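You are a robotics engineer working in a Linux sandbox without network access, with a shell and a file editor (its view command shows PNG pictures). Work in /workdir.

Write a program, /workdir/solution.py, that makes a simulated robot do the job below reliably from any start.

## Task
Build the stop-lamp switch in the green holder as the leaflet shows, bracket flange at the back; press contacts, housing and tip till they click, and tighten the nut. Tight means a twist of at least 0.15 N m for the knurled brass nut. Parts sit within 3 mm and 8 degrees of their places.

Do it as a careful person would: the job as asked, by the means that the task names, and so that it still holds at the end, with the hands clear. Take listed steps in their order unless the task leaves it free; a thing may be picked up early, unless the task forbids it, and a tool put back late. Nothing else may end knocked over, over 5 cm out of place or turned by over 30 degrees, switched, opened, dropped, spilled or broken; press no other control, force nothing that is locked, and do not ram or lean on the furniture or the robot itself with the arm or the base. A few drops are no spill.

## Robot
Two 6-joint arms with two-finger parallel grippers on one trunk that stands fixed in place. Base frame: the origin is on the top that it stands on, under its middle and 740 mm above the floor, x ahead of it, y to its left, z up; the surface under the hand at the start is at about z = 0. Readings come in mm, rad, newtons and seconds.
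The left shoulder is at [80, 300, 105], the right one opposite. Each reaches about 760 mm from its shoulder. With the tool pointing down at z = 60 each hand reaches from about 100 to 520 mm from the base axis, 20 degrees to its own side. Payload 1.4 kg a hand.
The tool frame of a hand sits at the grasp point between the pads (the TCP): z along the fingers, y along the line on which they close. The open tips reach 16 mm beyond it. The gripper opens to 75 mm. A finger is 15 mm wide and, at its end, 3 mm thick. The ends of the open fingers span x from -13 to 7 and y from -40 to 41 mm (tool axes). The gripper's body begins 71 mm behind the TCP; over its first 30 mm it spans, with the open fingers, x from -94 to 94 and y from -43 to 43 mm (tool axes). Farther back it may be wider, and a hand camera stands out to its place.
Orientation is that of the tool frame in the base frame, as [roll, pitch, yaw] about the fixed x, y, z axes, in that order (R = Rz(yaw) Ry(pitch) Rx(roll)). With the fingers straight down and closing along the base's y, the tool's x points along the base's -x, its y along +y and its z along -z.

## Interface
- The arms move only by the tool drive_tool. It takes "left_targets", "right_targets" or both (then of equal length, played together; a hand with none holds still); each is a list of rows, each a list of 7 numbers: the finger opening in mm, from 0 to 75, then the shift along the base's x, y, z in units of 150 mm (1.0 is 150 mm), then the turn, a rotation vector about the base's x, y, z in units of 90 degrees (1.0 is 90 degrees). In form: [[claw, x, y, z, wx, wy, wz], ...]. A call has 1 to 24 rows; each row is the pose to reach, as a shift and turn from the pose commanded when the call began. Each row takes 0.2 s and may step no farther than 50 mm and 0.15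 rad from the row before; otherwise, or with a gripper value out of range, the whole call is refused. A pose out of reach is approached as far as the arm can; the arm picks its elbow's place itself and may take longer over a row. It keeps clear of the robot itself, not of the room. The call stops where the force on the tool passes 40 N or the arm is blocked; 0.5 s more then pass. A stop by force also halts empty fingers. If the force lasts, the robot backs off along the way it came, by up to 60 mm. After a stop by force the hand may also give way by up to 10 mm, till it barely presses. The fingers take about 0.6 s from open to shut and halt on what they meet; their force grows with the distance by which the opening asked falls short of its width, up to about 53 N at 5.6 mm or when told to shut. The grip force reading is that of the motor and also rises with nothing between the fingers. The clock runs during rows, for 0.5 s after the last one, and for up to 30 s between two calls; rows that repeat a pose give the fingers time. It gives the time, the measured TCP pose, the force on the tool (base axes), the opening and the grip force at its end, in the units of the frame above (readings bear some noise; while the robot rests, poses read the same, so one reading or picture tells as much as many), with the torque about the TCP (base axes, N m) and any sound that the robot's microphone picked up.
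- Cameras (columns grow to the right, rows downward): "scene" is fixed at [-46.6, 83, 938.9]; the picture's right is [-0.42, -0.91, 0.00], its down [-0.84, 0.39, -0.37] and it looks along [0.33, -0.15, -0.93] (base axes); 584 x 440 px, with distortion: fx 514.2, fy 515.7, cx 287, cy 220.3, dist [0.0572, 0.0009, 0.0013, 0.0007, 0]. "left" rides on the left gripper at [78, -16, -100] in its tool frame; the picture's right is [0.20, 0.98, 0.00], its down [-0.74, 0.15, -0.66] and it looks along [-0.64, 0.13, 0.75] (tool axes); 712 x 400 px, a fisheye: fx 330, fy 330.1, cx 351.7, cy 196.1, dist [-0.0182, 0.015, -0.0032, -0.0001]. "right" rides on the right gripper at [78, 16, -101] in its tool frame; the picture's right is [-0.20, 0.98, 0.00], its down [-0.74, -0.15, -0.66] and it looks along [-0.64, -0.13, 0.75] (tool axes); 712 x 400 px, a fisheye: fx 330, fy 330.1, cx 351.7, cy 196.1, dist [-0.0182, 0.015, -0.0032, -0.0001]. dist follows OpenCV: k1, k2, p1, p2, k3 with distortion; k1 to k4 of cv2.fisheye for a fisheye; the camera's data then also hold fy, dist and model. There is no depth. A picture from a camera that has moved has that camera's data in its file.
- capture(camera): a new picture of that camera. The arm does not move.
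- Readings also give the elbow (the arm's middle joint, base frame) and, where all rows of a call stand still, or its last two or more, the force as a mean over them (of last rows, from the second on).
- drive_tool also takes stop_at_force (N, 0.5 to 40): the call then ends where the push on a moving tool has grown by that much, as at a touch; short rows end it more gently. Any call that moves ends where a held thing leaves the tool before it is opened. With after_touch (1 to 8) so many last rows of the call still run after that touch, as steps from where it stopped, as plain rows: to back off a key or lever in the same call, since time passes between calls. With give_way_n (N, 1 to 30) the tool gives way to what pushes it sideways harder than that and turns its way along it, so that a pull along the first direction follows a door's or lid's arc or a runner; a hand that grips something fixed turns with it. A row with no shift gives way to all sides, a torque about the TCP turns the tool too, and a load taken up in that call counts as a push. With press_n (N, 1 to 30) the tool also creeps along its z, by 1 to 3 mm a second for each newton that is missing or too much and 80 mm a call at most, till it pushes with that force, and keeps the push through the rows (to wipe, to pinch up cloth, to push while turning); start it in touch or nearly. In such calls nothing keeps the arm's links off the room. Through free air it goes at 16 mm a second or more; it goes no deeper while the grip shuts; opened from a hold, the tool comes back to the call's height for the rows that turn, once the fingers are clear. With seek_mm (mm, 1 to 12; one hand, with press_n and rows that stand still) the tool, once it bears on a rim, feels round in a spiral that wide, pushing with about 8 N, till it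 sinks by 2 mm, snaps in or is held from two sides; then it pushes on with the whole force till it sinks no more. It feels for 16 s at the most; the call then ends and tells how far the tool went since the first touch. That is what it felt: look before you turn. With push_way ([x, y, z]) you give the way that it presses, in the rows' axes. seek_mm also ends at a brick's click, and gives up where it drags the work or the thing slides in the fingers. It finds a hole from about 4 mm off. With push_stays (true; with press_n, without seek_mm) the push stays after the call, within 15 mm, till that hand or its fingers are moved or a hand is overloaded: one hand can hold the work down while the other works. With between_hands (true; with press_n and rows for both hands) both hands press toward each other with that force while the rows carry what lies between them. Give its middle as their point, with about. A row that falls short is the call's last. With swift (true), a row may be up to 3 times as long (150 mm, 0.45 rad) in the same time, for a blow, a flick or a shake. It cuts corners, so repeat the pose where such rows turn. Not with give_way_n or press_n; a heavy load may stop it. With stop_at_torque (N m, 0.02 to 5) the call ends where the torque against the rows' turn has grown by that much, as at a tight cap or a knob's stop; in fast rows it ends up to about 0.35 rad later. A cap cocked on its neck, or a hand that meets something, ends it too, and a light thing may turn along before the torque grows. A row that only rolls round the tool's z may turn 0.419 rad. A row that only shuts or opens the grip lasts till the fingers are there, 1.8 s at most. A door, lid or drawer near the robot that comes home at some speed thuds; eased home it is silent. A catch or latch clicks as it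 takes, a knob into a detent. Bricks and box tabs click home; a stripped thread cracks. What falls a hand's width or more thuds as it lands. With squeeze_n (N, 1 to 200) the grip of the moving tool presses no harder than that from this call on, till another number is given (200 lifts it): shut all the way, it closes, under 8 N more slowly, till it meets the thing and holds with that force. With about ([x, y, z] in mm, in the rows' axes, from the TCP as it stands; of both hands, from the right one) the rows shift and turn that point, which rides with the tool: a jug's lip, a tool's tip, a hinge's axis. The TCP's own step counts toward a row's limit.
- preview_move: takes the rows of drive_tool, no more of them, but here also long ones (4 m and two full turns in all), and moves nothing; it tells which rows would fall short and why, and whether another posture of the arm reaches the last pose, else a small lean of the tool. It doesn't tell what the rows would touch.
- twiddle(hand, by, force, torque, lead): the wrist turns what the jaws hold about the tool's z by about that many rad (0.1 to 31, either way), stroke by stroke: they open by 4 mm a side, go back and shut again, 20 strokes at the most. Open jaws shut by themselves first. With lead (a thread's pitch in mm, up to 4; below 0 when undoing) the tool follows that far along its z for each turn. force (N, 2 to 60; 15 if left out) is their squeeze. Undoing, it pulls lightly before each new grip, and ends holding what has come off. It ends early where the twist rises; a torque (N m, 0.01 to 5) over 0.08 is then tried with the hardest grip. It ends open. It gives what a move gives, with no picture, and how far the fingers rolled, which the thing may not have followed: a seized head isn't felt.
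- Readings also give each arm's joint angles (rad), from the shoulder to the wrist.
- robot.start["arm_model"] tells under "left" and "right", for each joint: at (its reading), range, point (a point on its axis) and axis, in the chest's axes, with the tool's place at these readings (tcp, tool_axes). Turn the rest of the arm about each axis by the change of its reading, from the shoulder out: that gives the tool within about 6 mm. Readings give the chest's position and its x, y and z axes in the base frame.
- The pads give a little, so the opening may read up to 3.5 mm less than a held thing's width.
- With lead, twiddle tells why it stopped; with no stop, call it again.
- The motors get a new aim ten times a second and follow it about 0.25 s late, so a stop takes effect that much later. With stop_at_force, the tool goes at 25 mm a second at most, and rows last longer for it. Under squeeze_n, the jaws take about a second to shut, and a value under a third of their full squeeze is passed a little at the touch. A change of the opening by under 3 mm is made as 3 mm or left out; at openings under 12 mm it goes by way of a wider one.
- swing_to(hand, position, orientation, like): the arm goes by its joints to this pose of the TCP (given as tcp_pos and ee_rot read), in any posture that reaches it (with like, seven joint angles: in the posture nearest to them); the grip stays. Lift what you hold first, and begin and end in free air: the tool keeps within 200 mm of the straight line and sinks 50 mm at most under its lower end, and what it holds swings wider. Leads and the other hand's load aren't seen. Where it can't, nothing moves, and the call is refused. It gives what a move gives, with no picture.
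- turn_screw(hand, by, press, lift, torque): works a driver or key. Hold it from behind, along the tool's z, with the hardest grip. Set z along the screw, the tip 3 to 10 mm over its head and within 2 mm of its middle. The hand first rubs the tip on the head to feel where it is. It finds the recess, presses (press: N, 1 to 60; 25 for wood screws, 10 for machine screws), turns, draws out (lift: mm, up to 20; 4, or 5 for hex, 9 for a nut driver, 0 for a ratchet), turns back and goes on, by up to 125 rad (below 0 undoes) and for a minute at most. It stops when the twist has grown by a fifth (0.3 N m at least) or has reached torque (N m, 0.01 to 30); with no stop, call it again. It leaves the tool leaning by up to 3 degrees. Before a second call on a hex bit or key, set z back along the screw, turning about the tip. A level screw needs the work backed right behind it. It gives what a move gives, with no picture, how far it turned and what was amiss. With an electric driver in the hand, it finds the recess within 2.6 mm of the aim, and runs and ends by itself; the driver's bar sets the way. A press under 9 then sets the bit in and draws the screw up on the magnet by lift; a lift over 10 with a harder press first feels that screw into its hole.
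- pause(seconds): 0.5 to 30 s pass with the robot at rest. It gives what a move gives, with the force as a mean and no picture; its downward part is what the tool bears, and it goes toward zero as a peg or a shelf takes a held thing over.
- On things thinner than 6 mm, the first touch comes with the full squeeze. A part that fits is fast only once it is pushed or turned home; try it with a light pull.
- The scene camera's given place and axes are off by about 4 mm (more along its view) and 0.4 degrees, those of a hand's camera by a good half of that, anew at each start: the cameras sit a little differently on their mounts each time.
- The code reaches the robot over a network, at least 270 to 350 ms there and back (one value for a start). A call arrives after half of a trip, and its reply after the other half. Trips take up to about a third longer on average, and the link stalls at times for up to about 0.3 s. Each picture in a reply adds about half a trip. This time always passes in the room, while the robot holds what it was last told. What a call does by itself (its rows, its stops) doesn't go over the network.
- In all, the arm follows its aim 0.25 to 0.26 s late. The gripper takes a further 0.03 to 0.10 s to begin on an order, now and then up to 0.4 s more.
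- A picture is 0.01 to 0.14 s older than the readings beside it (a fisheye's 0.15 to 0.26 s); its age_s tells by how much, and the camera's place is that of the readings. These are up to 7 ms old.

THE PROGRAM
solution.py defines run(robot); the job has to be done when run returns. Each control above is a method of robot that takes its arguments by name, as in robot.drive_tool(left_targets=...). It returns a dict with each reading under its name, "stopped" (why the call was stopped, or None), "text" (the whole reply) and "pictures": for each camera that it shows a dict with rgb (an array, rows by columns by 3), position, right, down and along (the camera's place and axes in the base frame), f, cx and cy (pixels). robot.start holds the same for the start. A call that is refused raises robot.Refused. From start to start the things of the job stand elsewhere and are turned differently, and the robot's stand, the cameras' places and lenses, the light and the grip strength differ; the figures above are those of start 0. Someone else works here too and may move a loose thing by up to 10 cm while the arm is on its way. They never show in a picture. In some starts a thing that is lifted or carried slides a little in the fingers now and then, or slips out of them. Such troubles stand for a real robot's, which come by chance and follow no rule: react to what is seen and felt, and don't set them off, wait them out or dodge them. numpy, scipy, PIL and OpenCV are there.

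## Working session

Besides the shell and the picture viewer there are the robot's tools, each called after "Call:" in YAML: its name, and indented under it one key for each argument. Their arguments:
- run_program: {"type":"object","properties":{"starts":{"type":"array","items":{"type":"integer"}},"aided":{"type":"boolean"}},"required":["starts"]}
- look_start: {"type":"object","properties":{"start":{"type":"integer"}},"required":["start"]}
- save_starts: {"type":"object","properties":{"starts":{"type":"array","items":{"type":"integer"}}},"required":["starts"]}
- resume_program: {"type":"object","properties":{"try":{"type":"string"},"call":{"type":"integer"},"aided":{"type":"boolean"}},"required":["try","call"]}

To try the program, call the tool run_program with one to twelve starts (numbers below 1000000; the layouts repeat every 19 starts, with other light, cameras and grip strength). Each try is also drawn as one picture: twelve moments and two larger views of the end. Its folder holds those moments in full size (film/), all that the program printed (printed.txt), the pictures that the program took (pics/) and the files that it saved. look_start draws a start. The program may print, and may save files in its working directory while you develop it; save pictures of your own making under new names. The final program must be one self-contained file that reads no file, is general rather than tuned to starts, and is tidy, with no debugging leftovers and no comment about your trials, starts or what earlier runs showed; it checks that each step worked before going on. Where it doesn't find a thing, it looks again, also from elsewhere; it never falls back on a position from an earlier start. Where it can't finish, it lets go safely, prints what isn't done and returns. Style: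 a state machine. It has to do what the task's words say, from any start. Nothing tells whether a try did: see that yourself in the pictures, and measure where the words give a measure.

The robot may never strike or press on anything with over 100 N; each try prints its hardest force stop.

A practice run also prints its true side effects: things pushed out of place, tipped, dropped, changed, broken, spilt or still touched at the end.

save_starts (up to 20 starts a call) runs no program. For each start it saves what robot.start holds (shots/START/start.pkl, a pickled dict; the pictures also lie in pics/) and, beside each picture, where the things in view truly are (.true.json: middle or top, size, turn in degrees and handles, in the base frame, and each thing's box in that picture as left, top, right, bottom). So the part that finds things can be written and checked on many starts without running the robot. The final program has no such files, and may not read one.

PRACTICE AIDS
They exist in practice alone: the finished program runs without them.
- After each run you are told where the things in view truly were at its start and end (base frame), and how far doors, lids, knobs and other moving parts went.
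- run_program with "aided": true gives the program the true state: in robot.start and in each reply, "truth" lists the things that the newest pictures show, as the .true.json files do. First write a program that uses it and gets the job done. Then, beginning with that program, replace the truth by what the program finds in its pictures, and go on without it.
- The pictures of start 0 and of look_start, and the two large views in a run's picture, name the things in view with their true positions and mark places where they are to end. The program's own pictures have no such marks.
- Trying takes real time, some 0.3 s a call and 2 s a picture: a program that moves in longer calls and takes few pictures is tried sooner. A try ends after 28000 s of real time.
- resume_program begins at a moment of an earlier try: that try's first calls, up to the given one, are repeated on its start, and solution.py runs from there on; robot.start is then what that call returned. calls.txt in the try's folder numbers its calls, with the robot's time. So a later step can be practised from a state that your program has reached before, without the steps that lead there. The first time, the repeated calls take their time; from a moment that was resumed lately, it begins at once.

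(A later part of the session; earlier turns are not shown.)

Call:
run_program:
  starts: [44,45,48,49,50,51,54,55,57]

```text
start 44: the program ran to its end; ended at 2032 s after 968 calls; force stops 0; side effects: none; picture: runs/028_start44/film.png
truly, at the start (base frame, mm): white terminal base middle [345.0, 119.0, 14.0], turned -23.0 degrees; steel spring middle [279.0, 172.0, 7.0], turned 12.0 degrees; yellow slider middle [76.0, 24.0, 8.0], turned -22.0 degrees; black plunger middle [173.0, -118.0, 20.0], turned -170.0 degrees; pedal bracket middle [96.0, -122.0, 2.0], turned 20.0 degrees; steel washer middle [213.0, -247.0, 18.0], turned -90.0 degrees; blue switch housing middle [323.0, -260.0, 26.0], turned 56.0 degrees; knurled brass nut middle [278.0, -139.0, 5.0], turned -159.0 degrees; red rubber tip middle [267.0, -296.0, 6.0], turned 91.0 degrees; fifth switch plunger middle [355.0, 286.0, 31.0], slid to 0.0 (shut 0.0, open 8.0); white door switch middle [352.0, 287.0, 8.0], turned -20.0 degrees; sixth switch plunger middle [356.0, 225.0, 31.0], slid to 0.0 (shut 0.0, open 8.0); white door switch middle [352.0, 224.0, 8.0], turned 7.0 degrees; leaflet middle [513.0, -189.0, 133.0], turned -94.0 degrees; third switch plunger middle [275.0, 286.0, 31.0], slid to 0.0 (shut 0.0, open 8.0); white door switch middle [272.0, 287.0, 8.0], turned -20.0 degrees
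truly, at the end (base frame, mm): white terminal base middle [268.0, -80.0, 25.0], turned -90.0 degrees; black plunger middle [268.0, -80.0, 69.0], turned 45.0 degrees; pedal bracket middle [122.0, -50.0, 2.0], turned 51.0 degrees; steel washer middle [213.0, -247.0, 18.0], turned -90.0 degrees; blue switch housing middle [268.0, -80.0, 51.0], turned 90.0 degrees; knurled brass nut middle [278.0, -139.0, 5.0], turned -159.0 degrees; red rubber tip middle [267.0, -296.0, 6.0], turned 91.0 degrees; third switch plunger middle [275.0, 286.0, 31.0], slid to 0.0 (shut 0.0, open 8.0); first switch plunger middle [196.0, 289.0, 31.0], slid to 0.0 (shut 0.0, open 8.0); white door switch middle [272.0, 287.0, 8.0], turned -20.0 degrees; white door switch middle [192.0, 289.0, 8.0], turned 13.0 degrees; fifth switch plunger middle [355.0, 286.0, 31.0], slid to 0.0 (shut 0.0, open 8.0); white door switch middle [352.0, 287.0, 8.0], turned -20.0 degrees; fourth switch plunger middle [276.0, 224.0, 31.0], slid to 0.0 (shut 0.0, open 8.0); second switch plunger middle [196.0, 224.0, 31.0], slid to 0.0 (shut 0.0, open 8.0); white door switch middle [272.0, 224.0, 8.0], turned -4.0 degrees
truly, parts that move: fifth switch plunger slides from 0 (shut) to 8 (open) mm: 0 at the start, 0 to 0 on the way, 0 at the end; sixth switch plunger slides from 0 (shut) to 8 (open) mm: 0 at the start, 0 to 0 on the way, 0 at the end; third switch plunger slides from 0 (shut) to 8 (open) mm: 0 at the start, 0 to 0 on the way, 0 at the end; fourth switch plunger slides from 0 (shut) to 8 (open) mm: 0 at the start, 0 to 0 on the way, 0 at the end; second switch plunger slides from 0 (shut) to 8 (open) mm: 0 at the start, 0 to 0 on the way, 0 at the end; first switch plunger slides from 0 (shut) to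 8 (open) mm: 0 at the start, 0 to 0 on the way, 0 at the end
right contact: test drop
spring: it jams at the entry
slider: no grip fits
slider: no grip fits
slider: no grip fits
slider: no grip fits
slider: test drop
bracket: test drop
bracket: the fingers didn't close on it as planned
bracket: it is nowhere to be seen
bracket: it is nowhere to be seen
Not done: bracket, washer, nut, tip

start 45: the program ran to its end; ended at 706 s after 365 calls; force stops 0; side effects: none; picture: runs/028_start45/film.png
truly, at the start (base frame, mm): white terminal base middle [137.0, 34.0, 14.0], turned 5.0 degrees; steel spring middle [370.0, -63.0, 7.0], turned -131.0 degrees; yellow slider middle [363.0, 79.0, 8.0], turned 59.0 degrees; black plunger middle [247.0, 180.0, 20.0], turned -62.0 degrees; pedal bracket middle [165.0, -180.0, 2.0], turned 136.0 degrees; steel washer middle [264.0, -210.0, 6.0], turned -87.0 degrees; brass contact middle [263.0, 97.0, 20.0], turned -90.0 degrees; blue switch housing middle [246.0, -88.0, 26.0], turned 48.0 degrees; knurled brass nut middle [332.0, -282.0, 5.0], turned -93.0 degrees; red rubber tip middle [340.0, 12.0, 6.0], turned 91.0 degrees; fifth switch plunger middle [405.0, 286.0, 31.0], slid to 0.0 (shut 0.0, open 8.0); white door switch middle [402.0, 287.0, 8.0], turned -20.0 degrees; sixth switch plunger middle [406.0, 225.0, 31.0], slid to 0.0 (shut 0.0, open 8.0); third switch plunger middle [325.0, 286.0, 31.0], slid to 0.0 (shut 0.0, open 8.0); white door switch middle [402.0, 224.0, 8.0], turned 7.0 degrees; white door switch middle [322.0, 287.0, 8.0], turned -20.0 degrees
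truly, at the end (base frame, mm): white terminal base middle [318.0, -80.0, 25.0], turned -90.0 degrees; steel spring middle [370.0, -63.0, 7.0], turned -131.0 degrees; yellow slider middle [363.0, 79.0, 8.0], turned 59.0 degrees; black plunger middle [247.0, 180.0, 20.0], turned -62.0 degrees; pedal bracket middle [165.0, -180.0, 2.0], turned 136.0 degrees; steel washer middle [264.0, -210.0, 6.0], turned -87.0 degrees; brass contact middle [306.0, 56.0, 5.0], turned -93.0 degrees; brass contact middle [318.0, -89.0, 29.0], turned -93.0 degrees; blue switch housing middle [184.0, -72.0, 26.0], turned 60.0 degrees; knurled brass nut middle [332.0, -282.0, 5.0], turned -93.0 degrees; red rubber tip middle [340.0, 12.0, 6.0], turned 91.0 degrees; first switch plunger middle [246.0, 289.0, 31.0], slid to 0.0 (shut 0.0, open 8.0); white door switch middle [242.0, 289.0, 8.0], turned 13.0 degrees; third switch plunger middle [325.0, 286.0, 31.0], slid to 0.0 (shut 0.0, open 8.0); white door switch middle [322.0, 287.0, 8.0], turned -20.0 degrees; second switch plunger middle [246.0, 224.0, 31.0], slid to 0.0 (shut 0.0, open 8.0)
truly, parts that move: fifth switch plunger slides from 0 (shut) to 8 (open) mm: 0 at the start, 0 to 0 on the way, 0 at the end; sixth switch plunger slides from 0 (shut) to 8 (open) mm: 0 at the start, 0 to 0 on the way, 0 at the end; third switch plunger slides from 0 (shut) to 8 (open) mm: 0 at the start, 0 to 0 on the way, 0 at the end; first switch plunger slides from 0 (shut) to 8 (open) mm: 0 at the start, 0 to 0 on the way, 0 at the end; second switch plunger slides from 0 (shut) to 8 (open) mm: 0 at the start, 0 to 0 on the way, 0 at the end; fourth switch plunger slides from 0 (shut) to 8 (open) mm: 0 at the start, 0 to 0 on the way, 0 at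 the end
left contact: test drop
left contact: it is nowhere to be seen
left contact: it is nowhere to be seen
Not done: left contact, spring, slider, plunger, housing, bracket, washer, nut, tip

start 48: the program ran to its end; ended at 1478 s after 797 calls; force stops 0; side effects: none; picture: runs/028_start48/film.png
truly, at the start (base frame, mm): white terminal base middle [137.0, -133.0, 14.0], turned -171.0 degrees; yellow slider middle [149.0, 71.0, 8.0], turned 91.0 degrees; black plunger middle [405.0, -180.0, 20.0], turned -51.0 degrees; pedal bracket middle [319.0, -175.0, 2.0], turned -159.0 degrees; steel washer middle [263.0, -247.0, 18.0], turned -90.0 degrees; brass contact middle [263.0, 97.0, 20.0], turned -90.0 degrees; blue switch housing middle [170.0, -219.0, 26.0], turned 40.0 degrees; knurled brass nut middle [228.0, -126.0, 5.0], turned 160.0 degrees; red rubber tip middle [334.0, -249.0, 6.0], turned -4.0 degrees; fifth switch plunger middle [405.0, 286.0, 31.0], slid to 0.0 (shut 0.0, open 8.0); white door switch middle [402.0, 287.0, 8.0], turned -20.0 degrees; sixth switch plunger middle [406.0, 225.0, 31.0], slid to 0.0 (shut 0.0, open 8.0); third switch plunger middle [325.0, 286.0, 31.0], slid to 0.0 (shut 0.0, open 8.0); white door switch middle [402.0, 224.0, 8.0], turned 7.0 degrees; white door switch middle [322.0, 287.0, 8.0], turned -20.0 degrees; fourth switch plunger middle [326.0, 224.0, 31.0], slid to 0.0 (shut 0.0, open 8.0)
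truly, at the end (base frame, mm): white terminal base middle [318.0, -80.0, 25.0], turned 90.0 degrees; black plunger middle [318.0, -81.0, 69.0], turned -79.0 degrees; pedal bracket middle [142.0, -58.0, 2.0], turned -50.0 degrees; steel washer middle [263.0, -247.0, 18.0], turned -90.0 degrees; blue switch housing middle [318.0, -80.0, 51.0], turned 90.0 degrees; knurled brass nut middle [228.0, -126.0, 5.0], turned 160.0 degrees; red rubber tip middle [334.0, -249.0, 6.0], turned -4.0 degrees; first switch plunger middle [246.0, 289.0, 31.0], slid to 0.0 (shut 0.0, open 8.0); white door switch middle [242.0, 289.0, 8.0], turned 13.0 degrees; third switch plunger middle [325.0, 286.0, 31.0], slid to 0.0 (shut 0.0, open 8.0); white door switch middle [322.0, 287.0, 8.0], turned -20.0 degrees; second switch plunger middle [246.0, 224.0, 31.0], slid to 0.0 (shut 0.0, open 8.0); white door switch middle [242.0, 224.0, 8.0], turned 1.0 degrees; white door switch middle [322.0, 224.0, 8.0], turned -4.0 degrees; white door switch middle [402.0, 287.0, 8.0], turned -20.0 degrees; white door switch middle [402.0, 224.0, 8.0], turned 7.0 degrees
truly, parts that move: fifth switch plunger slides from 0 (shut) to 8 (open) mm: 0 at the start, 0 to 0 on the way, 0 at the end; sixth switch plunger slides from 0 (shut) to 8 (open) mm: 0 at the start, 0 to 0 on the way, 0 at the end; third switch plunger slides from 0 (shut) to 8 (open) mm: 0 at the start, 0 to 0 on the way, 0 at the end; fourth switch plunger slides from 0 (shut) to 8 (open) mm: 0 at the start, 0 to 0 on the way, 0 at the end; first switch plunger slides from 0 (shut) to 8 (open) mm: 0 at the start, 0 to 0 on the way, 0 at the end; second switch plunger slides from 0 (shut) to 8 (open) mm: 0 at the start, 0 to 0 on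 the way, 0 at the end
left contact: test drop
slider: test drop
bracket: test drop
bracket: the fingers didn't close on it as planned
bracket: it is nowhere to be seen
bracket: it is nowhere to be seen
Not done: bracket, washer, nut, tip

start 49: the program ran to its end; ended at 1703 s after 1073 calls; force stops 1, the hardest at 44 N; side effects: none; picture: runs/028_start49/film.png
truly, at the start (base frame, mm): white terminal base middle [179.0, -35.0, 14.0], turned -57.0 degrees; steel spring middle [414.0, -33.0, 7.0], turned -129.0 degrees; yellow slider middle [177.0, 38.0, 8.0], turned 74.0 degrees; black plunger middle [376.0, 64.0, 20.0], turned -97.0 degrees; pedal bracket middle [118.0, -135.0, 2.0], turned -79.0 degrees; steel washer middle [263.0, -247.0, 18.0], turned -90.0 degrees; brass contact middle [263.0, 97.0, 20.0], turned -90.0 degrees; blue switch housing middle [346.0, -16.0, 26.0], turned 93.0 degrees; knurled brass nut middle [407.0, -72.0, 5.0], turned 40.0 degrees; red rubber tip middle [354.0, -215.0, 6.0], turned 30.0 degrees; fifth switch plunger middle [405.0, 286.0, 31.0], slid to 0.0 (shut 0.0, open 8.0); white door switch middle [402.0, 287.0, 8.0], turned -20.0 degrees; sixth switch plunger middle [406.0, 225.0, 31.0], slid to 0.0 (shut 0.0, open 8.0); third switch plunger middle [325.0, 286.0, 31.0], slid to 0.0 (shut 0.0, open 8.0); white door switch middle [402.0, 224.0, 8.0], turned 7.0 degrees; white door switch middle [322.0, 287.0, 8.0], turned -20.0 degrees
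truly, at the end (base frame, mm): 
truly, parts that move: fifth switch plunger slides from 0 (shut) to 8 (open) mm: 0 at the start, 0 to 0 on the way, 0 at the end; sixth switch plunger slides from 0 (shut) to 8 (open) mm: 0 at the start, 0 to 0 on the way, 0 at the end; third switch plunger slides from 0 (shut) to 8 (open) mm: 0 at the start, 0 to 0 on the way, 0 at the end; first switch plunger slides from 0 (shut) to 8 (open) mm: 0 at the start, 0 to 0 on the way, 0 at the end; second switch plunger slides from 0 (shut) to 8 (open) mm: 0 at the start, 0 to 0 on the way, 0 at the end; fourth switch plunger slides from 0 (shut) to 8 (open) mm: 0 at the start, 0 to 0 on the way, 0 at the end
right contact: it doesn't come out
right contact: it doesn't come out
right contact: test drop
right contact: stopped in row 4 (right hand): the force on the tool passed its limit at 44 N (the readings are from after the stop); the commanded pose is now the measured one
right contact: it stops short of its seat
slider: test drop
slider: it jams at the entry
slider: it jams at the entry
slider: it jams at the entry
slider: it jams at the entry
slider: it jams at the entry
slider: it jams at the entry
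slider: it jams at the entry
slider: it jams at the entry
Not done: slider, plunger, housing, bracket, washer, nut, tip

start 50: the program ran to its end; ended at 1847 s after 1077 calls; force stops 0; side effects: none; picture: runs/028_start50/film.png
truly, at the start (base frame, mm): white terminal base middle [412.0, -338.0, 14.0], turned -111.0 degrees; steel spring middle [354.0, -29.0, 7.0], turned 130.0 degrees; yellow slider middle [321.0, -331.0, 8.0], turned 30.0 degrees; black plunger middle [231.0, 70.0, 20.0], turned 156.0 degrees; pedal bracket middle [187.0, -355.0, 2.0], turned 166.0 degrees; steel washer middle [266.0, -323.0, 6.0], turned -100.0 degrees; blue switch housing middle [200.0, -88.0, 26.0], turned 157.0 degrees; knurled brass nut middle [368.0, -225.0, 5.0], turned 160.0 degrees; red rubber tip middle [324.0, -67.0, 6.0], turned -127.0 degrees; fifth switch plunger middle [405.0, 186.0, 31.0], slid to 0.0 (shut 0.0, open 8.0); white door switch middle [402.0, 187.0, 8.0], turned -20.0 degrees; leaflet middle [557.0, 330.0, 133.0], turned -90.0 degrees; third switch plunger middle [325.0, 186.0, 31.0], slid to 0.0 (shut 0.0, open 8.0); white door switch middle [322.0, 187.0, 8.0], turned -20.0 degrees; leaflet middle [560.0, -181.0, 133.0], turned -94.0 degrees; sixth switch plunger middle [406.0, 125.0, 31.0], slid to 0.0 (shut 0.0, open 8.0)
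truly, at the end (base frame, mm): white terminal base middle [318.0, -180.0, 25.0], turned -91.0 degrees; black plunger middle [318.0, -179.0, 69.0], turned 47.0 degrees; pedal bracket middle [320.0, -180.0, 51.0], turned -92.0 degrees; steel washer middle [318.0, -180.0, 63.0], turned 70.0 degrees; blue switch housing middle [318.0, -180.0, 51.0], turned 89.0 degrees; knurled brass nut middle [318.0, -180.0, 69.0], turned 44.0 degrees; red rubber tip middle [318.0, -179.0, 88.0], turned 140.0 degrees; first switch plunger middle [246.0, 189.0, 31.0], slid to 0.0 (shut 0.0, open 8.0); white door switch middle [242.0, 189.0, 8.0], turned 13.0 degrees; third switch plunger middle [325.0, 186.0, 31.0], slid to 0.0 (shut 0.0, open 8.0); white door switch middle [322.0, 187.0, 8.0], turned -20.0 degrees; fifth switch plunger middle [405.0, 186.0, 31.0], slid to 0.0 (shut 0.0, open 8.0); white door switch middle [402.0, 187.0, 8.0], turned -20.0 degrees; second switch plunger middle [246.0, 124.0, 31.0], slid to 0.0 (shut 0.0, open 8.0); white door switch middle [242.0, 124.0, 8.0], turned 1.0 degrees; fourth switch plunger middle [326.0, 124.0, 31.0], slid to 0.0 (shut 0.0, open 8.0)
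truly, parts that move: fifth switch plunger slides from 0 (shut) to 8 (open) mm: 0 at the start, 0 to 0 on the way, 0 at the end; third switch plunger slides from 0 (shut) to 8 (open) mm: 0 at the start, 0 to 0 on the way, 0 at the end; sixth switch plunger slides from 0 (shut) to 8 (open) mm: 0 at the start, 0 to 0 on the way, 0 at the end; first switch plunger slides from 0 (shut) to 8 (open) mm: 0 at the start, 0 to 0 on the way, 0 at the end; second switch plunger slides from 0 (shut) to 8 (open) mm: 0 at the start, 0 to 0 on the way, 0 at the end; fourth switch plunger slides from 0 (shut) to 8 (open) mm: 0 at the start, 0 to 0 on the way, 0 at the end
base: test drop
spring: test drop
slider: it isn't where it was
housing: test drop
washer: test drop
nut: tightened with 0.22 N m
The switch is built.

start 51: the program ran to its end; ended at 2021 s after 1114 calls; force stops 0; side effects: none; picture: runs/028_start51/film.png
truly, at the start (base frame, mm): white terminal base middle [370.0, 87.0, 14.0], turned 98.0 degrees; steel spring middle [192.0, -129.0, 7.0], turned -74.0 degrees; yellow slider middle [289.0, 144.0, 8.0], turned -20.0 degrees; black plunger middle [300.0, -49.0, 28.0], turned -161.0 degrees; pedal bracket middle [276.0, -321.0, 2.0], turned -143.0 degrees; steel washer middle [266.0, -222.0, 6.0], turned -97.0 degrees; blue switch housing middle [243.0, -92.0, 26.0], turned 59.0 degrees; knurled brass nut middle [155.0, -100.0, 5.0], turned -92.0 degrees; red rubber tip middle [194.0, 48.0, 6.0], turned -149.0 degrees; fifth switch plunger middle [405.0, 286.0, 31.0], slid to 0.0 (shut 0.0, open 8.0); white door switch middle [402.0, 287.0, 8.0], turned -20.0 degrees; sixth switch plunger middle [406.0, 225.0, 31.0], slid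 to 0.0 (shut 0.0, open 8.0); third switch plunger middle [325.0, 286.0, 31.0], slid to 0.0 (shut 0.0, open 8.0); white door switch middle [402.0, 224.0, 8.0], turned 7.0 degrees; white door switch middle [322.0, 287.0, 8.0], turned -20.0 degrees; fourth switch plunger middle [326.0, 224.0, 31.0], slid to 0.0 (shut 0.0, open 8.0)
truly, at the end (base frame, mm): white terminal base middle [318.0, -80.0, 25.0], turned 89.0 degrees; black plunger middle [318.0, -80.0, 69.0], turned -37.0 degrees; pedal bracket middle [320.0, -80.0, 51.0], turned -96.0 degrees; steel washer middle [318.0, -80.0, 63.0], turned -38.0 degrees; blue switch housing middle [318.0, -80.0, 51.0], turned 89.0 degrees; knurled brass nut middle [318.0, -80.0, 69.0], turned 155.0 degrees; red rubber tip middle [318.0, -80.0, 88.0], turned 26.0 degrees; first switch plunger middle [246.0, 289.0, 31.0], slid to 0.0 (shut 0.0, open 8.0); white door switch middle [242.0, 289.0, 8.0], turned 13.0 degrees; third switch plunger middle [325.0, 286.0, 31.0], slid to 0.0 (shut 0.0, open 8.0); white door switch middle [322.0, 287.0, 8.0], turned -20.0 degrees; second switch plunger middle [246.0, 224.0, 31.0], slid to 0.0 (shut 0.0, open 8.0); white door switch middle [242.0, 224.0, 8.0], turned 1.0 degrees; fourth switch plunger middle [326.0, 224.0, 31.0], slid to 0.0 (shut 0.0, open 8.0); white door switch middle [322.0, 224.0, 8.0], turned -4.0 degrees; fifth switch plunger middle [405.0, 286.0, 31.0], slid to 0.0 (shut 0.0, open 8.0)
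truly, parts that move: fifth switch plunger slides from 0 (shut) to 8 (open) mm: 0 at the start, 0 to 0 on the way, 0 at the end; sixth switch plunger slides from 0 (shut) to 8 (open) mm: 0 at the start, 0 to 0 on the way, 0 at the end; third switch plunger slides from 0 (shut) to 8 (open) mm: 0 at the start, 0 to 0 on the way, 0 at the end; fourth switch plunger slides from 0 (shut) to 8 (open) mm: 0 at the start, 0 to 0 on the way, 0 at the end; first switch plunger slides from 0 (shut) to 8 (open) mm: 0 at the start, 0 to 0 on the way, 0 at the end; second switch plunger slides from 0 (shut) to 8 (open) mm: 0 at the start, 0 to 0 on the way, 0 at the end
base: test drop
spring: test drop
housing: test drop
nut: test drop
nut: tightened with 0.23 N m
The switch is built.

start 54: the program ran to its end; ended at 2063 s after 1148 calls; force stops 0; side effects: none; picture: runs/028_start54/film.png
truly, at the start (base frame, mm): white terminal base middle [215.0, -68.0, 14.0], turned -143.0 degrees; steel spring middle [375.0, -129.0, 7.0], turned -10.0 degrees; yellow slider middle [367.0, 161.0, 8.0], turned -39.0 degrees; black plunger middle [182.0, -196.0, 20.0], turned 174.0 degrees; pedal bracket middle [156.0, -122.0, 2.0], turned 18.0 degrees; steel washer middle [263.0, -247.0, 18.0], turned -90.0 degrees; brass contact middle [263.0, 97.0, 20.0], turned -90.0 degrees; brass contact middle [263.0, 59.0, 20.0], turned -90.0 degrees; blue switch housing middle [360.0, -338.0, 26.0], turned -64.0 degrees; knurled brass nut middle [333.0, -165.0, 5.0], turned -83.0 degrees; red rubber tip middle [346.0, -231.0, 6.0], turned -48.0 degrees; fifth switch plunger middle [405.0, 286.0, 31.0], slid to 0.0 (shut 0.0, open 8.0); white door switch middle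 [402.0, 287.0, 8.0], turned -20.0 degrees; sixth switch plunger middle [406.0, 225.0, 31.0], slid to 0.0 (shut 0.0, open 8.0); third switch plunger middle [325.0, 286.0, 31.0], slid to 0.0 (shut 0.0, open 8.0); white door switch middle [402.0, 224.0, 8.0], turned 7.0 degrees
truly, at the end (base frame, mm): white terminal base middle [318.0, -80.0, 25.0], turned 90.0 degrees; black plunger middle [318.0, -80.0, 69.0], turned 133.0 degrees; pedal bracket middle [320.0, -80.0, 51.0], turned -94.0 degrees; steel washer middle [318.0, -80.0, 63.0], turned -89.0 degrees; blue switch housing middle [318.0, -80.0, 51.0], turned 90.0 degrees; knurled brass nut middle [318.0, -80.0, 69.0], turned 103.0 degrees; red rubber tip middle [318.0, -80.0, 88.0], turned -104.0 degrees; first switch plunger middle [246.0, 289.0, 31.0], slid to 0.0 (shut 0.0, open 8.0); white door switch middle [242.0, 289.0, 8.0], turned 13.0 degrees; third switch plunger middle [325.0, 286.0, 31.0], slid to 0.0 (shut 0.0, open 8.0); white door switch middle [322.0, 287.0, 8.0], turned -20.0 degrees; second switch plunger middle [246.0, 224.0, 31.0], slid to 0.0 (shut 0.0, open 8.0); white door switch middle [242.0, 224.0, 8.0], turned 1.0 degrees; fourth switch plunger middle [326.0, 224.0, 31.0], slid to 0.0 (shut 0.0, open 8.0); white door switch middle [322.0, 224.0, 8.0], turned -4.0 degrees; fifth switch plunger middle [405.0, 286.0, 31.0], slid to 0.0 (shut 0.0, open 8.0)
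truly, parts that move: fifth switch plunger slides from 0 (shut) to 8 (open) mm: 0 at the start, 0 to 0 on the way, 0 at the end; sixth switch plunger slides from 0 (shut) to 8 (open) mm: 0 at the start, 0 to 0 on the way, 0 at the end; third switch plunger slides from 0 (shut) to 8 (open) mm: 0 at the start, 0 to 0 on the way, 0 at the end; first switch plunger slides from 0 (shut) to 8 (open) mm: 0 at the start, 0 to 0 on the way, 0 at the end; second switch plunger slides from 0 (shut) to 8 (open) mm: 0 at the start, 0 to 0 on the way, 0 at the end; fourth switch plunger slides from 0 (shut) to 8 (open) mm: 0 at the start, 0 to 0 on the way, 0 at the end
right contact: test drop
slider: test drop
housing: test drop
bracket: stopped in row 7 (right hand): the held thing left the tool; the commanded pose is now the measured one
nut: test drop
nut: it isn't where it was
nut: it isn't where it was
nut: tightened with 0.23 N m
The switch is built.

start 55: the program ran to its end; ended at 489 s after 233 calls; force stops 0; side effects: none; picture: runs/028_start55/film.png
truly, at the start (base frame, mm): white terminal base middle [74.0, 91.0, 14.0], turned -136.0 degrees; yellow slider middle [325.0, 88.0, 8.0], turned 29.0 degrees; black plunger middle [254.0, 107.0, 20.0], turned -179.0 degrees; pedal bracket middle [103.0, -116.0, 2.0], turned -126.0 degrees; steel washer middle [210.0, -213.0, 6.0], turned -81.0 degrees; blue switch housing middle [302.0, -8.0, 26.0], turned -17.0 degrees; knurled brass nut middle [252.0, -348.0, 5.0], turned 17.0 degrees; red rubber tip middle [316.0, -138.0, 6.0], turned 86.0 degrees; fifth switch plunger middle [355.0, 286.0, 31.0], slid to 0.0 (shut 0.0, open 8.0); white door switch middle [352.0, 287.0, 8.0],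 turned -20.0 degrees; sixth switch plunger middle [356.0, 225.0, 31.0], slid to 0.0 (shut 0.0, open 8.0); white door switch middle [352.0, 224.0, 8.0], turned 7.0 degrees; third switch plunger middle [275.0, 286.0, 31.0], slid to 0.0 (shut 0.0, open 8.0); white door switch middle [272.0, 287.0, 8.0], turned -20.0 degrees; leaflet middle [507.0, 430.0, 133.0], turned -90.0 degrees; fourth switch plunger middle [276.0, 224.0, 31.0], slid to 0.0 (shut 0.0, open 8.0)
truly, at the end (base frame, mm): white terminal base middle [118.0, -34.0, 13.0], turned 8.0 degrees; steel spring middle [193.0, -121.0, 7.0], turned 98.0 degrees; yellow slider middle [325.0, 88.0, 8.0], turned 29.0 degrees; black plunger middle [254.0, 107.0, 20.0], turned -179.0 degrees; pedal bracket middle [103.0, -116.0, 2.0], turned -126.0 degrees; brass contact middle [213.0, 97.0, 20.0], turned -90.0 degrees; brass contact middle [213.0, 59.0, 20.0], turned -90.0 degrees; blue switch housing middle [302.0, -8.0, 26.0], turned -17.0 degrees; knurled brass nut middle [252.0, -348.0, 5.0], turned 17.0 degrees; red rubber tip middle [316.0, -138.0, 6.0], turned 86.0 degrees; third switch plunger middle [275.0, 286.0, 31.0], slid to 0.0 (shut 0.0, open 8.0); first switch plunger middle [196.0, 289.0, 31.0], slid to 0.0 (shut 0.0, open 8.0); white door switch middle [272.0, 287.0, 8.0], turned -20.0 degrees; white door switch middle [192.0, 289.0, 8.0], turned 13.0 degrees; fifth switch plunger middle [355.0, 286.0, 31.0], slid to 0.0 (shut 0.0, open 8.0); white door switch middle [352.0, 287.0, 8.0], turned -20.0 degrees
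truly, parts that move: fifth switch plunger slides from 0 (shut) to 8 (open) mm: 0 at the start, 0 to 0 on the way, 0 at the end; sixth switch plunger slides from 0 (shut) to 8 (open) mm: 0 at the start, 0 to 0 on the way, 0 at the end; third switch plunger slides from 0 (shut) to 8 (open) mm: 0 at the start, 0 to 0 on the way, 0 at the end; fourth switch plunger slides from 0 (shut) to 8 (open) mm: 0 at the start, 0 to 0 on the way, 0 at the end; first switch plunger slides from 0 (shut) to 8 (open) mm: 0 at the start, 0 to 0 on the way, 0 at the end; second switch plunger slides from 0 (shut) to 8 (open) mm: 0 at the start, 0 to 0 on the way, 0 at the end
base: test drop
base: the fingers can't get down beside it
base: the fingers didn't close on it as planned
base: the right forearm leant on something, up to 17 N
base: the right forearm leant on something, up to 18 N
base: the right forearm leant on something, up to 20 N
base: the right forearm leant on something, up to 18 N
base: the right forearm leant on something, up to 16 N
base: the right forearm leant on something, up to 15 N
base: the right forearm leant on something, up to 15 N
base: the right forearm leant on something, up to 15 N
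base: the right forearm leant on something, up to 15 N
Not done: base, right contact, left contact, spring, slider, plunger, housing, bracket, washer, nut, tip

start 57: the program ran to its end; ended at 2387 s after 1186 calls; force stops 1, the hardest at 45 N; side effects: cv switch was pushed out of place; picture: runs/028_start57/film.png
truly, at the start (base frame, mm): white terminal base middle [326.0, 42.0, 14.0], turned -48.0 degrees; steel spring middle [312.0, -24.0, 7.0], turned 172.0 degrees; yellow slider middle [349.0, -142.0, 8.0], turned -131.0 degrees; black plunger middle [297.0, -14.0, 20.0], turned -107.0 degrees; pedal bracket middle [216.0, -108.0, 2.0], turned 18.0 degrees; steel washer middle [265.0, -223.0, 6.0], turned -98.0 degrees; blue switch housing middle [300.0, -320.0, 26.0], turned 179.0 degrees; knurled brass nut middle [157.0, -307.0, 5.0], turned -72.0 degrees; red rubber tip middle [428.0, -273.0, 6.0], turned 157.0 degrees; fifth switch plunger middle [405.0, 286.0, 31.0], slid to 0.0 (shut 0.0, open 8.0); white door switch middle [402.0, 287.0, 8.0], turned -20.0 degrees; sixth switch plunger middle [406.0, 225.0, 31.0], slid to 0.0 (shut 0.0, open 8.0); third switch plunger middle [325.0, 286.0, 31.0], slid to 0.0 (shut 0.0, open 8.0); white door switch middle [402.0, 224.0, 8.0], turned 7.0 degrees; white door switch middle [322.0, 287.0, 8.0], turned -20.0 degrees; fourth switch plunger middle [326.0, 224.0, 31.0], slid to 0.0 (shut 0.0, open 8.0)
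truly, at the end (base frame, mm): white terminal base middle [318.0, -80.0, 25.0], turned -90.0 degrees; steel spring middle [312.0, -24.0, 7.0], turned 172.0 degrees; yellow slider middle [349.0, -142.0, 8.0], turned -131.0 degrees; black plunger middle [272.0, -24.0, 5.0], turned 167.0 degrees; pedal bracket middle [216.0, -108.0, 2.0], turned 18.0 degrees; steel washer middle [265.0, -223.0, 6.0], turned -98.0 degrees; brass contact middle [318.0, -89.0, 29.0], turned 89.0 degrees; brass contact middle [266.0, 58.0, 31.0], turned -94.0 degrees; blue switch housing middle [300.0, -320.0, 26.0], turned 179.0 degrees; knurled brass nut middle [157.0, -307.0, 5.0], turned -72.0 degrees; red rubber tip middle [428.0, -273.0, 6.0], turned 157.0 degrees; first switch plunger middle [246.0, 289.0, 31.0], slid to 0.0 (shut 0.0, open 8.0); white door switch middle [242.0, 289.0, 8.0], turned 13.0 degrees; third switch plunger middle [325.0, 286.0, 31.0], slid to 0.0 (shut 0.0, open 8.0); second switch plunger middle [239.0, 263.0, 10.0], slid to 0.0 (shut 0.0, open 8.0); white door switch middle [322.0, 287.0, 8.0], turned -20.0 degrees
truly, parts that move: fifth switch plunger slides from 0 (shut) to 8 (open) mm: 0 at the start, 0 to 0 on the way, 0 at the end; sixth switch plunger slides from 0 (shut) to 8 (open) mm: 0 at the start, 0 to 0 on the way, 0 at the end; third switch plunger slides from 0 (shut) to 8 (open) mm: 0 at the start, 0 to 0 on the way, 0 at the end; fourth switch plunger slides from 0 (shut) to 8 (open) mm: 0 at the start, 0 to 0 on the way, 0 at the end; first switch plunger slides from 0 (shut) to 8 (open) mm: 0 at the start, 0 to 0 on the way, 0 at the end; second switch plunger slides from 0 (shut) to 8 (open) mm: 0 at the start, 0 to 0.4 on the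 way, 0 at the end
base: test drop
right contact: it doesn't come out
right contact: it doesn't come out
right contact: it isn't where it was
right contact: it isn't where it was
right contact: it isn't where it was
right contact: it isn't where it was
right contact: the fingers didn't close on it as planned
right contact: no grip fits
right contact: stopped in row 9 (right hand): the force on the tool passed its limit at 45 N (the readings are from after the stop); the commanded pose is now the measured one
left contact: it isn't where it was
left contact: it isn't where it was
left contact: the fingers didn't close on it as planned
left contact: it isn't where it was
left contact: it isn't where it was
left contact: no grip fits
left contact: the fingers didn't close on it as planned
left contact: it isn't where it was
left contact: the fingers didn't close on it as planned
left contact: no grip fits
left contact: it isn't where it was
left contact: the fingers didn't close on it as planned
Not done: left contact, spring, slider, plunger, housing, bracket, washer, nut, tip
```

```bash
cd /workdir; W=330 ./lg 028 57 | grep -v EXTRA | awk '/find rightcontact/{f=1} f' | head -75
```

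```text
[145] == find rightcontact t=276 cpu=48 mem=288
[145] way 0.0 111 2 {right <-55.0 138.7 5.9 t0 y-180> c0.0 lean0 cl180 w10 o19 d0.0 tip[ 0.  -0.8 20. ]} {right <-0.2 -9.2 15.1 t0 y-180> c0.0 lean0 cl180 w10 o15 d0.0 tip[ 0.  -0.8 20. ]}
[148] sight 0.78 True (0.1 -0.5 -0.0 | 0.0 -0.0 0.0)
[149] take 13.0 (-0.4 1.3 0.7 | 0.3 -0.5 -0.0)
[150] sight 0.81 True (0.1 0.7 -0.0 | 0.0 0.0 -0.0)
[151] take 1.0 (-0.7 0.1 0.1 | 0.0 -0.3 -0.0)
[152] sight 0.68 True (0.0 0.2 -0.0 | 0.0 0.0 0.0)
[158] take 0.0 (0.8 1.5 0.2 | 0.3 -0.2 0.2)
[166] shut 8.4 9.8 52.4
[176] moves 46:-0.2,-0.1,-3.9(-10N) 50:0.4,-0.7,-7.0(-15N) 53:-0.3,-0.3,-8.5(-16N) 55:-0.1,-0.5,-9.8(-18N) 56:0.7,-1.1,-10.4(-14N) 57:0.2,-0.8,-11.1(-13N) 57:0.6,-1.0,-11.0(-15N) 58:0.6,-1.0,-11.4(-16N) 58:0.5,-1.2,-11.5(-14N)
[176] TROUBLE grasp it doesn't come out
[176] == recover rightcontact t=323 cpu=50 mem=288
[188] moves 49:-0.3,-0.6,-4.3(-13N) 53:0.5,-0.8,-6.0(-13N) 56:0.1,-0.5,-8.6(-20N) 58:0.9,-1.0,-9.5(-16N) 59:0.2,-0.7,-10.4(-17N) 60:0.2,-0.6,-10.8(-17N) 60:0.2,-0.6,-11.3(-18N) 61:0.7,-1.2,-11.4(-17N) 61:0.8,-0.9,-11.3(-17N)
[188] == audit rightcontact t=341 cpu=50 mem=288
[193] check right contact 0.54 0.0 75 (0.0 -0.6 -4.2 | 2.4 0.4 -1.1) <-0.1 -9.8 10.9 t2 y-1>
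[193] check right contact 0.56 0.0 75 (0.0 -0.6 -4.0 | 2.4 0.4 -0.9) <-0.1 -9.8 11.1 t2 y-1>
[193] check base 0.86 0.98 510 (-0.2 -0.2 0.1 | 0.4 -0.5 -0.1) <-0.2 -0.2 11.1 t1 y0>
[193] == find rightcontact t=351 cpu=50 mem=288
[195] locate right contact 3 [(0.77, '<-52.3 140.9 5.9 t0 y0>'), (0.76, '<-52.3 140.8 5.9 t0 y0>'), (0.0, '<-63.9 84.5 5.9 t0 y-0>')]
[199] inspect right contact 0.84 <-52.7 143.0 5.9 t0 y-0>
[199] way 2.7 111 10 {right <-52.7 143.0 5.9 t0 y180> c2.7 lean0 cl180 w10 o19 d0.0 tip[ 0.  -0.8 20. ]} {right <-0.2 -9.2 15.3 t0 y-180> c0.0 lean0 cl180 w10 o15 d0.0 tip[ 0.  -0.8 20. ]}
[201] sight 0.8 True (1.1 -3.0 -0.0 | 0.0 0.0 -0.0)
[202] take 13.0 (0.9 -1.1 0.3 | -0.3 -0.2 -0.6)
[203] sight 0.83 True (0.0 0.8 0.1 | -0.0 0.0 -0.1)
[204] take 1.0 (-0.0 0.3 -0.0 | 0.2 -0.3 0.1)
[205] sight 0.76 True (0.0 0.3 0.0 | -0.0 0.1 -0.0)
[206] take 0.0 (0.1 -0.1 0.4 | -0.0 -0.0 0.1)
[211] moves 24:0.2,0.1,0.2 22:0.2,-0.8,-0.0 21:0.2,-0.9,0.9(8N) 20:0.1,-1.1,1.4(8N) 19:-0.2,-1.0,2.5(10N)
[211] ground 0.029836290824114542 [0.8 4.7 9.9]
[219] shut 8.4 9.8 53.0
[229] moves 47:-0.5,-0.7,-4.2(-6N) 51:-0.7,-0.8,-7.2(-9N) 53:-0.6,-0.8,-9.0(-21N) 55:-1.4,-0.4,-9.9(-20N) 56:-0.7,-0.8,-10.5(-13N) 57:-0.6,-1.1,-10.6(-17N) 57:-0.5,-0.8,-11.1(-16N) 58:-0.6,-1.0,-11.2(-16N) 58:-0.6,-1.0,-11.1(-16N)
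[229] TROUBLE grasp it doesn't come out
[229] == recover rightcontact t=406 cpu=53 mem=288
[241] moves 50:0.1,-0.7,-4.9(-11N) 54:0.4,-0.8,-7.0(-12N) 56:0.9,-1.3,-8.7(-14N) 58:0.4,-0.8,-10.0(-26N) 59:1.0,-1.3,-10.5(-24N) 60:0.5,-1.4,-10.8(-18N) 60:1.0,-1.4,-11.0(-18N) 61:1.0,-1.6,-11.1(-18N) 61:0.9,-1.5,-10.9(-17N)
[241] == audit rightcontact t=424 cpu=53 mem=288
[245] check right contact 0.48 0.0 84 (-0.2 -2.8 -1.3 | 10.4 -0.4 -0.4) <-0.3 -12.0 14.0 t10 y-0>
[245] check right contact 0.31 0.0 119 (0.1 0.2 6.2 | -0.7 0.1 -0.7) <-0.1 -9.1 21.4 t1 y-0>
[245] check base 0.89 0.96 510 (-0.3 -0.3 0.6 | 0.3 -0.5 0.2) <-0.3 -0.4 11.6 t1 y0>
[245] == find rightcontact t=429 cpu=54 mem=288
[247] locate right contact 2 [(0.86, '<-52.2 145.1 5.9 t0 y-0>'), (0.86, '<-52.2 145.0 5.9 t0 y-0>')]
[251] inspect right contact 0.91 <-52.9 142.9 5.9 t0 y-0>
[251] way 8.3 3321 30 {right <-52.9 142.9 5.9 t0 y180> c3.9 lean30 cl180 w10 o19 d0.0 tip[ 0.  -2.9 21. ]} {right <-0.3 -9.4 15.7 t0 y-180> c4.3 lean30 cl-180 w10 o15 d0.0 tip[ 0.  -2.9 21. ]}
[253] sight 0.48 True (1.3 0.3 0.0 | 0.0 0.0 -0.0)
[254] take 15.0 (-0.3 0.2 0.3 | -0.1 0.1 -0.1)
[255] sight 0.22 True (0.4 2.9 0.3 | -0.1 -0.0 -0.0)
[255] TROUBLE take it isn't where it was
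[255] == recover rightcontact t=448 cpu=56 mem=288
[257] == audit rightcontact t=453 cpu=56 mem=288
[259] register right 1 0.84 1277 (-0.7 2.1 -0.6 | 0.0 0.2 0.3)
[262] check right contact 0.37 0.0 60 (-0.0 -0.3 -5.3 | 1.0 -0.1 -0.3) <-0.3 -9.7 10.4 t1 y0>
[262] check right contact 0.41 0.0 80 (0.0 0.1 -3.0 | -0.6 0.2 -0.3) <-0.2 -9.3 12.8 t1 y0>
[262] check base 0.8 0.99 487 (-0.4 -0.5 0.0 | -0.3 0.6 -0.2) <-0.4 -0.5 11.0 t1 y0>
[262] == find rightcontact t=466 cpu=57 mem=288
[265] locate right contact 3 [(0.81, '<-52.2 144.2 5.9 t0 y-0>'), (0.8, '<-52.2 144.2 5.9 t0 y0>'), (0.03, '<-64.1 84.0 5.9 t0 y-0>')]
[269] leaning 0.69 0.56 <-53.3 137.9 51.2 t178 y7>
[269] inspect right contact 0.69 <-52.9 144.3 5.9 t0 y-0>
[269] way 10.2 3321 34 {right <-52.9 144.3 5.9 t0 y180> c10.2 lean0 cl180 w10 o19 d0.0 tip[ 0.  -0.8 20. ]} {right <-0.3 -9.5 15.3 t0 y-180> c0.0 lean0 cl180 w10 o15 d0.0 tip[ 0.  -0.8 20. ]}
[271] sight 0.33 True (1.9 2.1 0.1 | -0.0 0.0 -0.0)
[271] TROUBLE take it isn't where it was
[271] == recover rightcontact t=494 cpu=67 mem=288
[273] == audit rightcontact t=497 cpu=67 mem=288
[277] register right 1 0.89 1073 (-1.6 1.6 -0.6 | -0.3 -0.3 -0.0)
[277] check right contact 0.4 0.0 92 (-0.3 -0.9 -0.9 | 4.4 -0.9 -0.3) <-0.6 -10.4 14.3 t5 y-0>
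[277] check right contact 0.34 0.0 96 (-0.2 -1.1 1.2 | 5.6 -0.5 0.1) <-0.5 -10.5 16.4 t6 y0>
[277] check base 0.86 0.97 510 (-0.1 -0.0 0.1 | 0.7 -0.7 0.2) <-0.1 -0.0 11.1 t1 y0>
[277] == find rightcontact t=504 cpu=68 mem=288
[279] locate right contact 3 [(0.8, '<-52.1 144.3 5.9 t0 y-0>'), (0.78, '<-52.1 144.3 5.9 t0 y-0>'), (0.0, '<-64.0 83.8 5.9 t0 y-0>')]
[283] inspect right contact 0.9 <-53.0 146.3 5.9 t0 y-0>
[283] way 11.5 3324 36 {right <-53.0 146.3 5.9 t0 y180> c4.8 lean38 cl180 w10 o19 d0.0 tip[ 0.  -3.4 21.4]} {right <-0.1 -9.1 15.2 t0 y-180> c6.8 lean38 cl180 w10 o15 d0.0 tip[ 0.  -3.4 21.4]}
[285] sight 0.23 True (2.0 -0.0 0.0 | 0.0 0.0 -0.0)
[285] TROUBLE take it isn't where it was
[285] == recover rightcontact t=521 cpu=70 mem=288
[287] == audit rightcontact t=525 cpu=70 mem=288
[292] check right contact 0.59 0.0 76 (0.1 -0.6 -4.5 | 2.8 0.2 -0.6) <-0.0 -9.7 10.8 t3 y-0>
[292] check right contact 0.57 0.0 76 (0.1 -0.6 -4.2 | 2.8 0.2 -0.3) <-0.0 -9.7 11.0 t3 y0>
```

```bash
cd /workdir && W=330 ./lg 028 49 | grep -v EXTRA | awk '/find rightcontact/{f=1} f' | head -75
```

```text
[105] == find rightcontact t=208 cpu=46 mem=289
[105] way 0.0 108 2 {right <-54.8 139.0 5.9 t0 y-180> c0.0 lean0 cl180 w10 o19 d0.0 tip[ 0.  -0.8 20. ]} {right <0.5 -8.9 15.0 t0 y-180> c0.0 lean0 cl180 w10 o15 d0.0 tip[ 0.  -0.8 20. ]}
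[109] sight 0.7 True (-0.1 1.9 0.0 | -0.0 0.0 0.0)
[111] take 13.0 (-0.1 -1.1 -0.3 | -0.4 -0.1 0.3)
[112] sight 0.78 True (0.1 -2.1 -0.1 | 0.1 0.0 0.0)
[115] take 1.0 (-0.8 -0.9 -0.5 | -0.1 0.1 -0.1)
[116] sight 0.83 True (0.1 -0.1 -0.0 | 0.0 -0.0 -0.0)
[120] take 0.0 (0.1 0.3 0.2 | -0.1 0.0 0.0)
[121] shut 8.6 9.8 52.6
[131] moves 48:1.1,-1.2,-4.1(-5N) 52:0.4,-0.8,-7.3(-10N) 55:0.5,-1.2,-9.2(-21N) 56:0.4,-1.1,-9.6(-11N) 57:0.5,-1.1,-10.2(-15N) 58:0.2,-0.8,-11.2(-28N) 58:1.0,-1.7,-10.9(-14N) 59:1.0,-1.5,-11.5(-23N) 59:1.1,-1.6,-11.0(-18N)
[131] TROUBLE grasp it doesn't come out
[131] == recover rightcontact t=250 cpu=47 mem=289
[143] moves 51:0.0,-0.3,-3.8(-19N) 55:0.1,-0.3,-6.7(-19N) 58:1.1,-0.9,-8.6(-16N) 60:-0.5,-0.2,-9.8(-23N) 61:-0.4,0.0,-10.4(-17N) 62:0.1,-0.4,-10.6(-18N) 62:-0.4,-0.3,-11.0(-20N) 63:-0.3,-0.2,-11.1(-20N) 63:-0.2,-0.2,-11.3(-23N)
[143] == audit rightcontact t=268 cpu=47 mem=289
[148] check right contact 0.54 0.0 74 (0.1 -0.6 -4.5 | 2.6 -0.1 -0.1) <0.6 -9.5 10.5 t3 y0>
[148] check right contact 0.51 0.0 76 (0.0 -0.6 -4.3 | 2.6 0.1 -0.5) <0.5 -9.5 10.7 t3 y-0>
[148] check base 0.88 0.98 489 (0.4 0.1 0.0 | 0.1 -0.3 0.2) <0.4 0.1 11.0 t0 y0>
[148] == find rightcontact t=277 cpu=48 mem=289
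[150] locate right contact 3 [(0.78, '<-52.4 141.8 5.9 t0 y0>'), (0.74, '<-52.5 142.6 5.9 t0 y0>'), (0.06, '<-54.7 96.6 5.9 t0 y0>')]
[154] inspect right contact 0.89 <-52.7 145.6 5.9 t0 y0>
[154] way 2.5 108 10 {right <-52.7 145.6 5.9 t0 y-180> c2.5 lean0 cl180 w10 o19 d0.0 tip[ 0.  -0.8 20. ]} {right <0.5 -8.9 15.2 t0 y-180> c0.0 lean0 cl-180 w10 o15 d0.0 tip[ 0.  -0.8 20. ]}
[156] sight 0.88 True (1.1 -3.6 -0.1 | 0.1 -0.0 0.0)
[158] take 13.0 (0.8 1.2 0.1 | 0.3 -0.0 -0.3)
[159] sight 0.86 True (-0.1 1.2 0.1 | -0.0 -0.0 0.0)
[160] take 1.0 (0.3 0.2 -0.7 | 0.1 0.0 -0.2)
[161] sight 0.82 True (0.1 0.4 0.0 | -0.0 -0.0 0.0)
[164] take 0.0 (0.2 0.5 0.0 | -0.1 -0.1 0.1)
[170] moves 24:-1.0,-0.3,-1.6(4N) 23:-0.6,-0.5,-0.8(6N) 22:-0.5,-0.2,0.3(4N) 21:-0.7,-0.5,1.1(9N) 20:-1.1,-0.3,1.8(4N) 19:-1.2,-0.1,2.7(6N)
[170] ground -0.11015010318655882 [-1.4 -4.5  5.8]
[174] shut 8.6 9.8 52.7
[184] moves 47:-0.8,-0.1,-4.4(-11N) 51:-1.3,-0.3,-6.8(-11N) 54:-0.8,-0.5,-9.3(-19N) 55:-0.9,-0.4,-10.3(-23N) 56:-0.7,-0.5,-10.5(-25N) 57:-0.1,-1.0,-10.6(-15N) 57:-0.7,-0.4,-10.8(-22N) 58:-0.8,-0.6,-11.2(-20N) 58:-0.1,-0.8,-11.1(-18N)
[184] TROUBLE grasp it doesn't come out
[184] == recover rightcontact t=333 cpu=50 mem=289
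[196] moves 50:0.2,-0.2,-3.7(-19N) 54:-0.3,-0.3,-6.9(-17N) 57:-0.4,-0.5,-8.8(-20N) 59:0.1,-0.9,-9.6(-16N) 60:-0.6,-0.3,-10.4(-18N) 61:-0.6,-0.4,-11.0(-22N) 61:-0.1,-0.5,-11.1(-19N) 61:-0.6,-0.5,-11.0(-18N) 62:-0.2,-0.7,-11.3(-20N)
[196] == audit rightcontact t=350 cpu=50 mem=289
[200] check right contact 0.27 0.0 94 (-0.2 -0.1 -0.0 | 0.2 -0.5 0.2) <0.3 -9.0 15.2 t1 y1>
[200] check right contact 0.28 0.0 120 (0.1 0.2 6.1 | -0.7 0.0 -0.5) <0.5 -8.7 21.3 t1 y-0>
[200] check base 0.88 0.96 485 (0.4 0.0 0.3 | 0.2 -0.5 0.0) <0.4 0.0 11.3 t1 y0>
[200] == find rightcontact t=355 cpu=51 mem=289
[202] locate right contact 4 [(0.67, '<-48.5 127.4 21.8 t90 y-178>'), (0.57, '<-49.2 143.2 5.9 t0 y0>'), (0.35, '<-49.5 148.3 5.9 t0 y0>')]
[206] leaning 0.3 0.7 <-48.7 141.0 21.9 t3 y2>
[206] inspect right contact 0.67 <-48.7 141.0 21.9 t3 y2>
[206] way 0.3 112 2 {right <-48.7 141.0 21.9 t3 y-178> c0.0 lean4 cl-179 w10 o19 d0.0 tip[ 0.  -1.4 20.1]} {right <0.4 -9.0 15.5 t0 y-180> c0.3 lean8 cl-180 w10 o15 d0.0 tip[ 0.  -1.4 20.1]}
[208] sight 0.69 True (0.4 -1.0 -0.0 | -0.0 -0.1 0.0)
[209] take 13.4 (-0.6 -0.5 0.3 | 0.2 -0.2 -0.1)
[210] sight 0.75 True (0.0 -2.7 -0.1 | 0.1 0.2 -0.0)
[211] take 1.0 (0.2 -0.5 0.1 | 0.1 0.2 -0.0)
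[212] sight 0.79 True (0.1 -0.4 -0.0 | 0.0 0.1 -0.0)
[218] take 0.0 (-0.9 0.1 -0.2 | -0.1 0.1 -0.1)
[226] moves 28:-0.0,-0.3,1.2 27:-0.0,-0.7,1.1 25:0.1,-0.2,1.4 24:0.1,0.0,0.9 23:-0.2,-0.8,0.4 22:-0.2,-0.7,1.1 21:0.2,-0.0,1.1 19:0.0,-0.5,1.8(8N)
[226] ground -0.6159610910352313 [1.7 3.  8.4]
[231] shut 8.6 9.8 53.4
[233] weigh 1 0.95 0.88 50 (0.3 0.2 0.2 | 0.3 0.3 1.9) 8.6
[233] carry {right <0.4 -9.0 15.5 t0 y-180> c0.3 lean8 cl-180 w10 o15 d0.0 tip[ 0.  -1.4 20.1]}
[236] SCATTER drop right contact <-5.6 39.8 55.1 t2 y178>
[236] TROUBLE align test drop
[236] == recover rightcontact t=422 cpu=64 mem=289
[238] == audit rightcontact t=425 cpu=64 mem=289
[243] check right contact 0.65 0.0 56 (0.1 0.2 -8.1 | -1.1 0.3 0.1) <0.5 -8.7 7.3 t1 y1>
[243] check right contact 0.39 0.0 90 (1.2 0.0 -1.5 | 0.7 4.0 -0.8) <1.6 -8.9 13.9 t4 y-0>
[243] check base 0.82 0.98 510 (0.2 -0.0 -0.1 | -0.1 0.3 -0.0) <0.2 -0.0 10.9 t0 y0>
[243] == find rightcontact t=437 cpu=65 mem=289
[246] locate right contact 5 [(0.86, '<-3.8 50.0 0.5 t90 y-176>'), (0.23, '<222.8 233.7 0.5 t90 y-64>'), (0.06, '<-45.6 131.4 5.9 t0 y0>')]
[250] inspect right contact 0.82 <-3.8 49.5 0.5 t90 y-178>
[250] way 24.8 22860 34 {right <-3.8 49.5 0.5 t90 y-178> c5.1 lean7 cl-178 w10 o14 d0.0 tip[ 0.   0.1 23.4]} {right <-49.9 133.5 21.8 t90 y-90> c5.3 lean8 cl-90 w10 o15 d0.0 tip[ 0.   0.1 23.4]} {right <-49.9 133.5 21.8 t90 y90> c6.9 lean53 cl90 w10 o19 d0.0 tip[ 0.   0.9 22. ]} {right <0.3 -9.0 15.1 t0 y0> c7.5 lean38 cl0 w10 o
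[252] sight 0.89 True (-0.2 0.2 -0.0 | -0.1 0.0 1.6)
[253] take 20 (-0.4 0.4 -1.0 | -0.1 0.0 -0.3)
[254] sight 0.87 True (0.0 0.1 -0.0 | -0.1 0.0 0.2)
[263] moves 18:-0.3,-0.4,-0.6 15:-0.5,-0.5,-1.7 13:0.0,-0.4,-0.1 10:-0.1,0.7,0.7 8:-0.9,-0.4,-1.5 5:0.3,0.1,-0.1
[263] take 2.4 (-0.9 0.7 0.4 | 0.0 -0.0 0.1)
[264] sight 0.87 True (0.0 0.1 -0.1 | -0.1 0.0 0.2)
[266] take 1.4 (-0.2 0.2 -0.5 | 0.0 -0.1 0.0)
[267] moves -0:0.6,0.8,2.0(6N)
[267] touch (-0.7 -0.8 -1.4 | -0.0 -0.1 0.0) [-2.2 -2.1  6.4]
[268] shut 8.2 9.8 53.2
```

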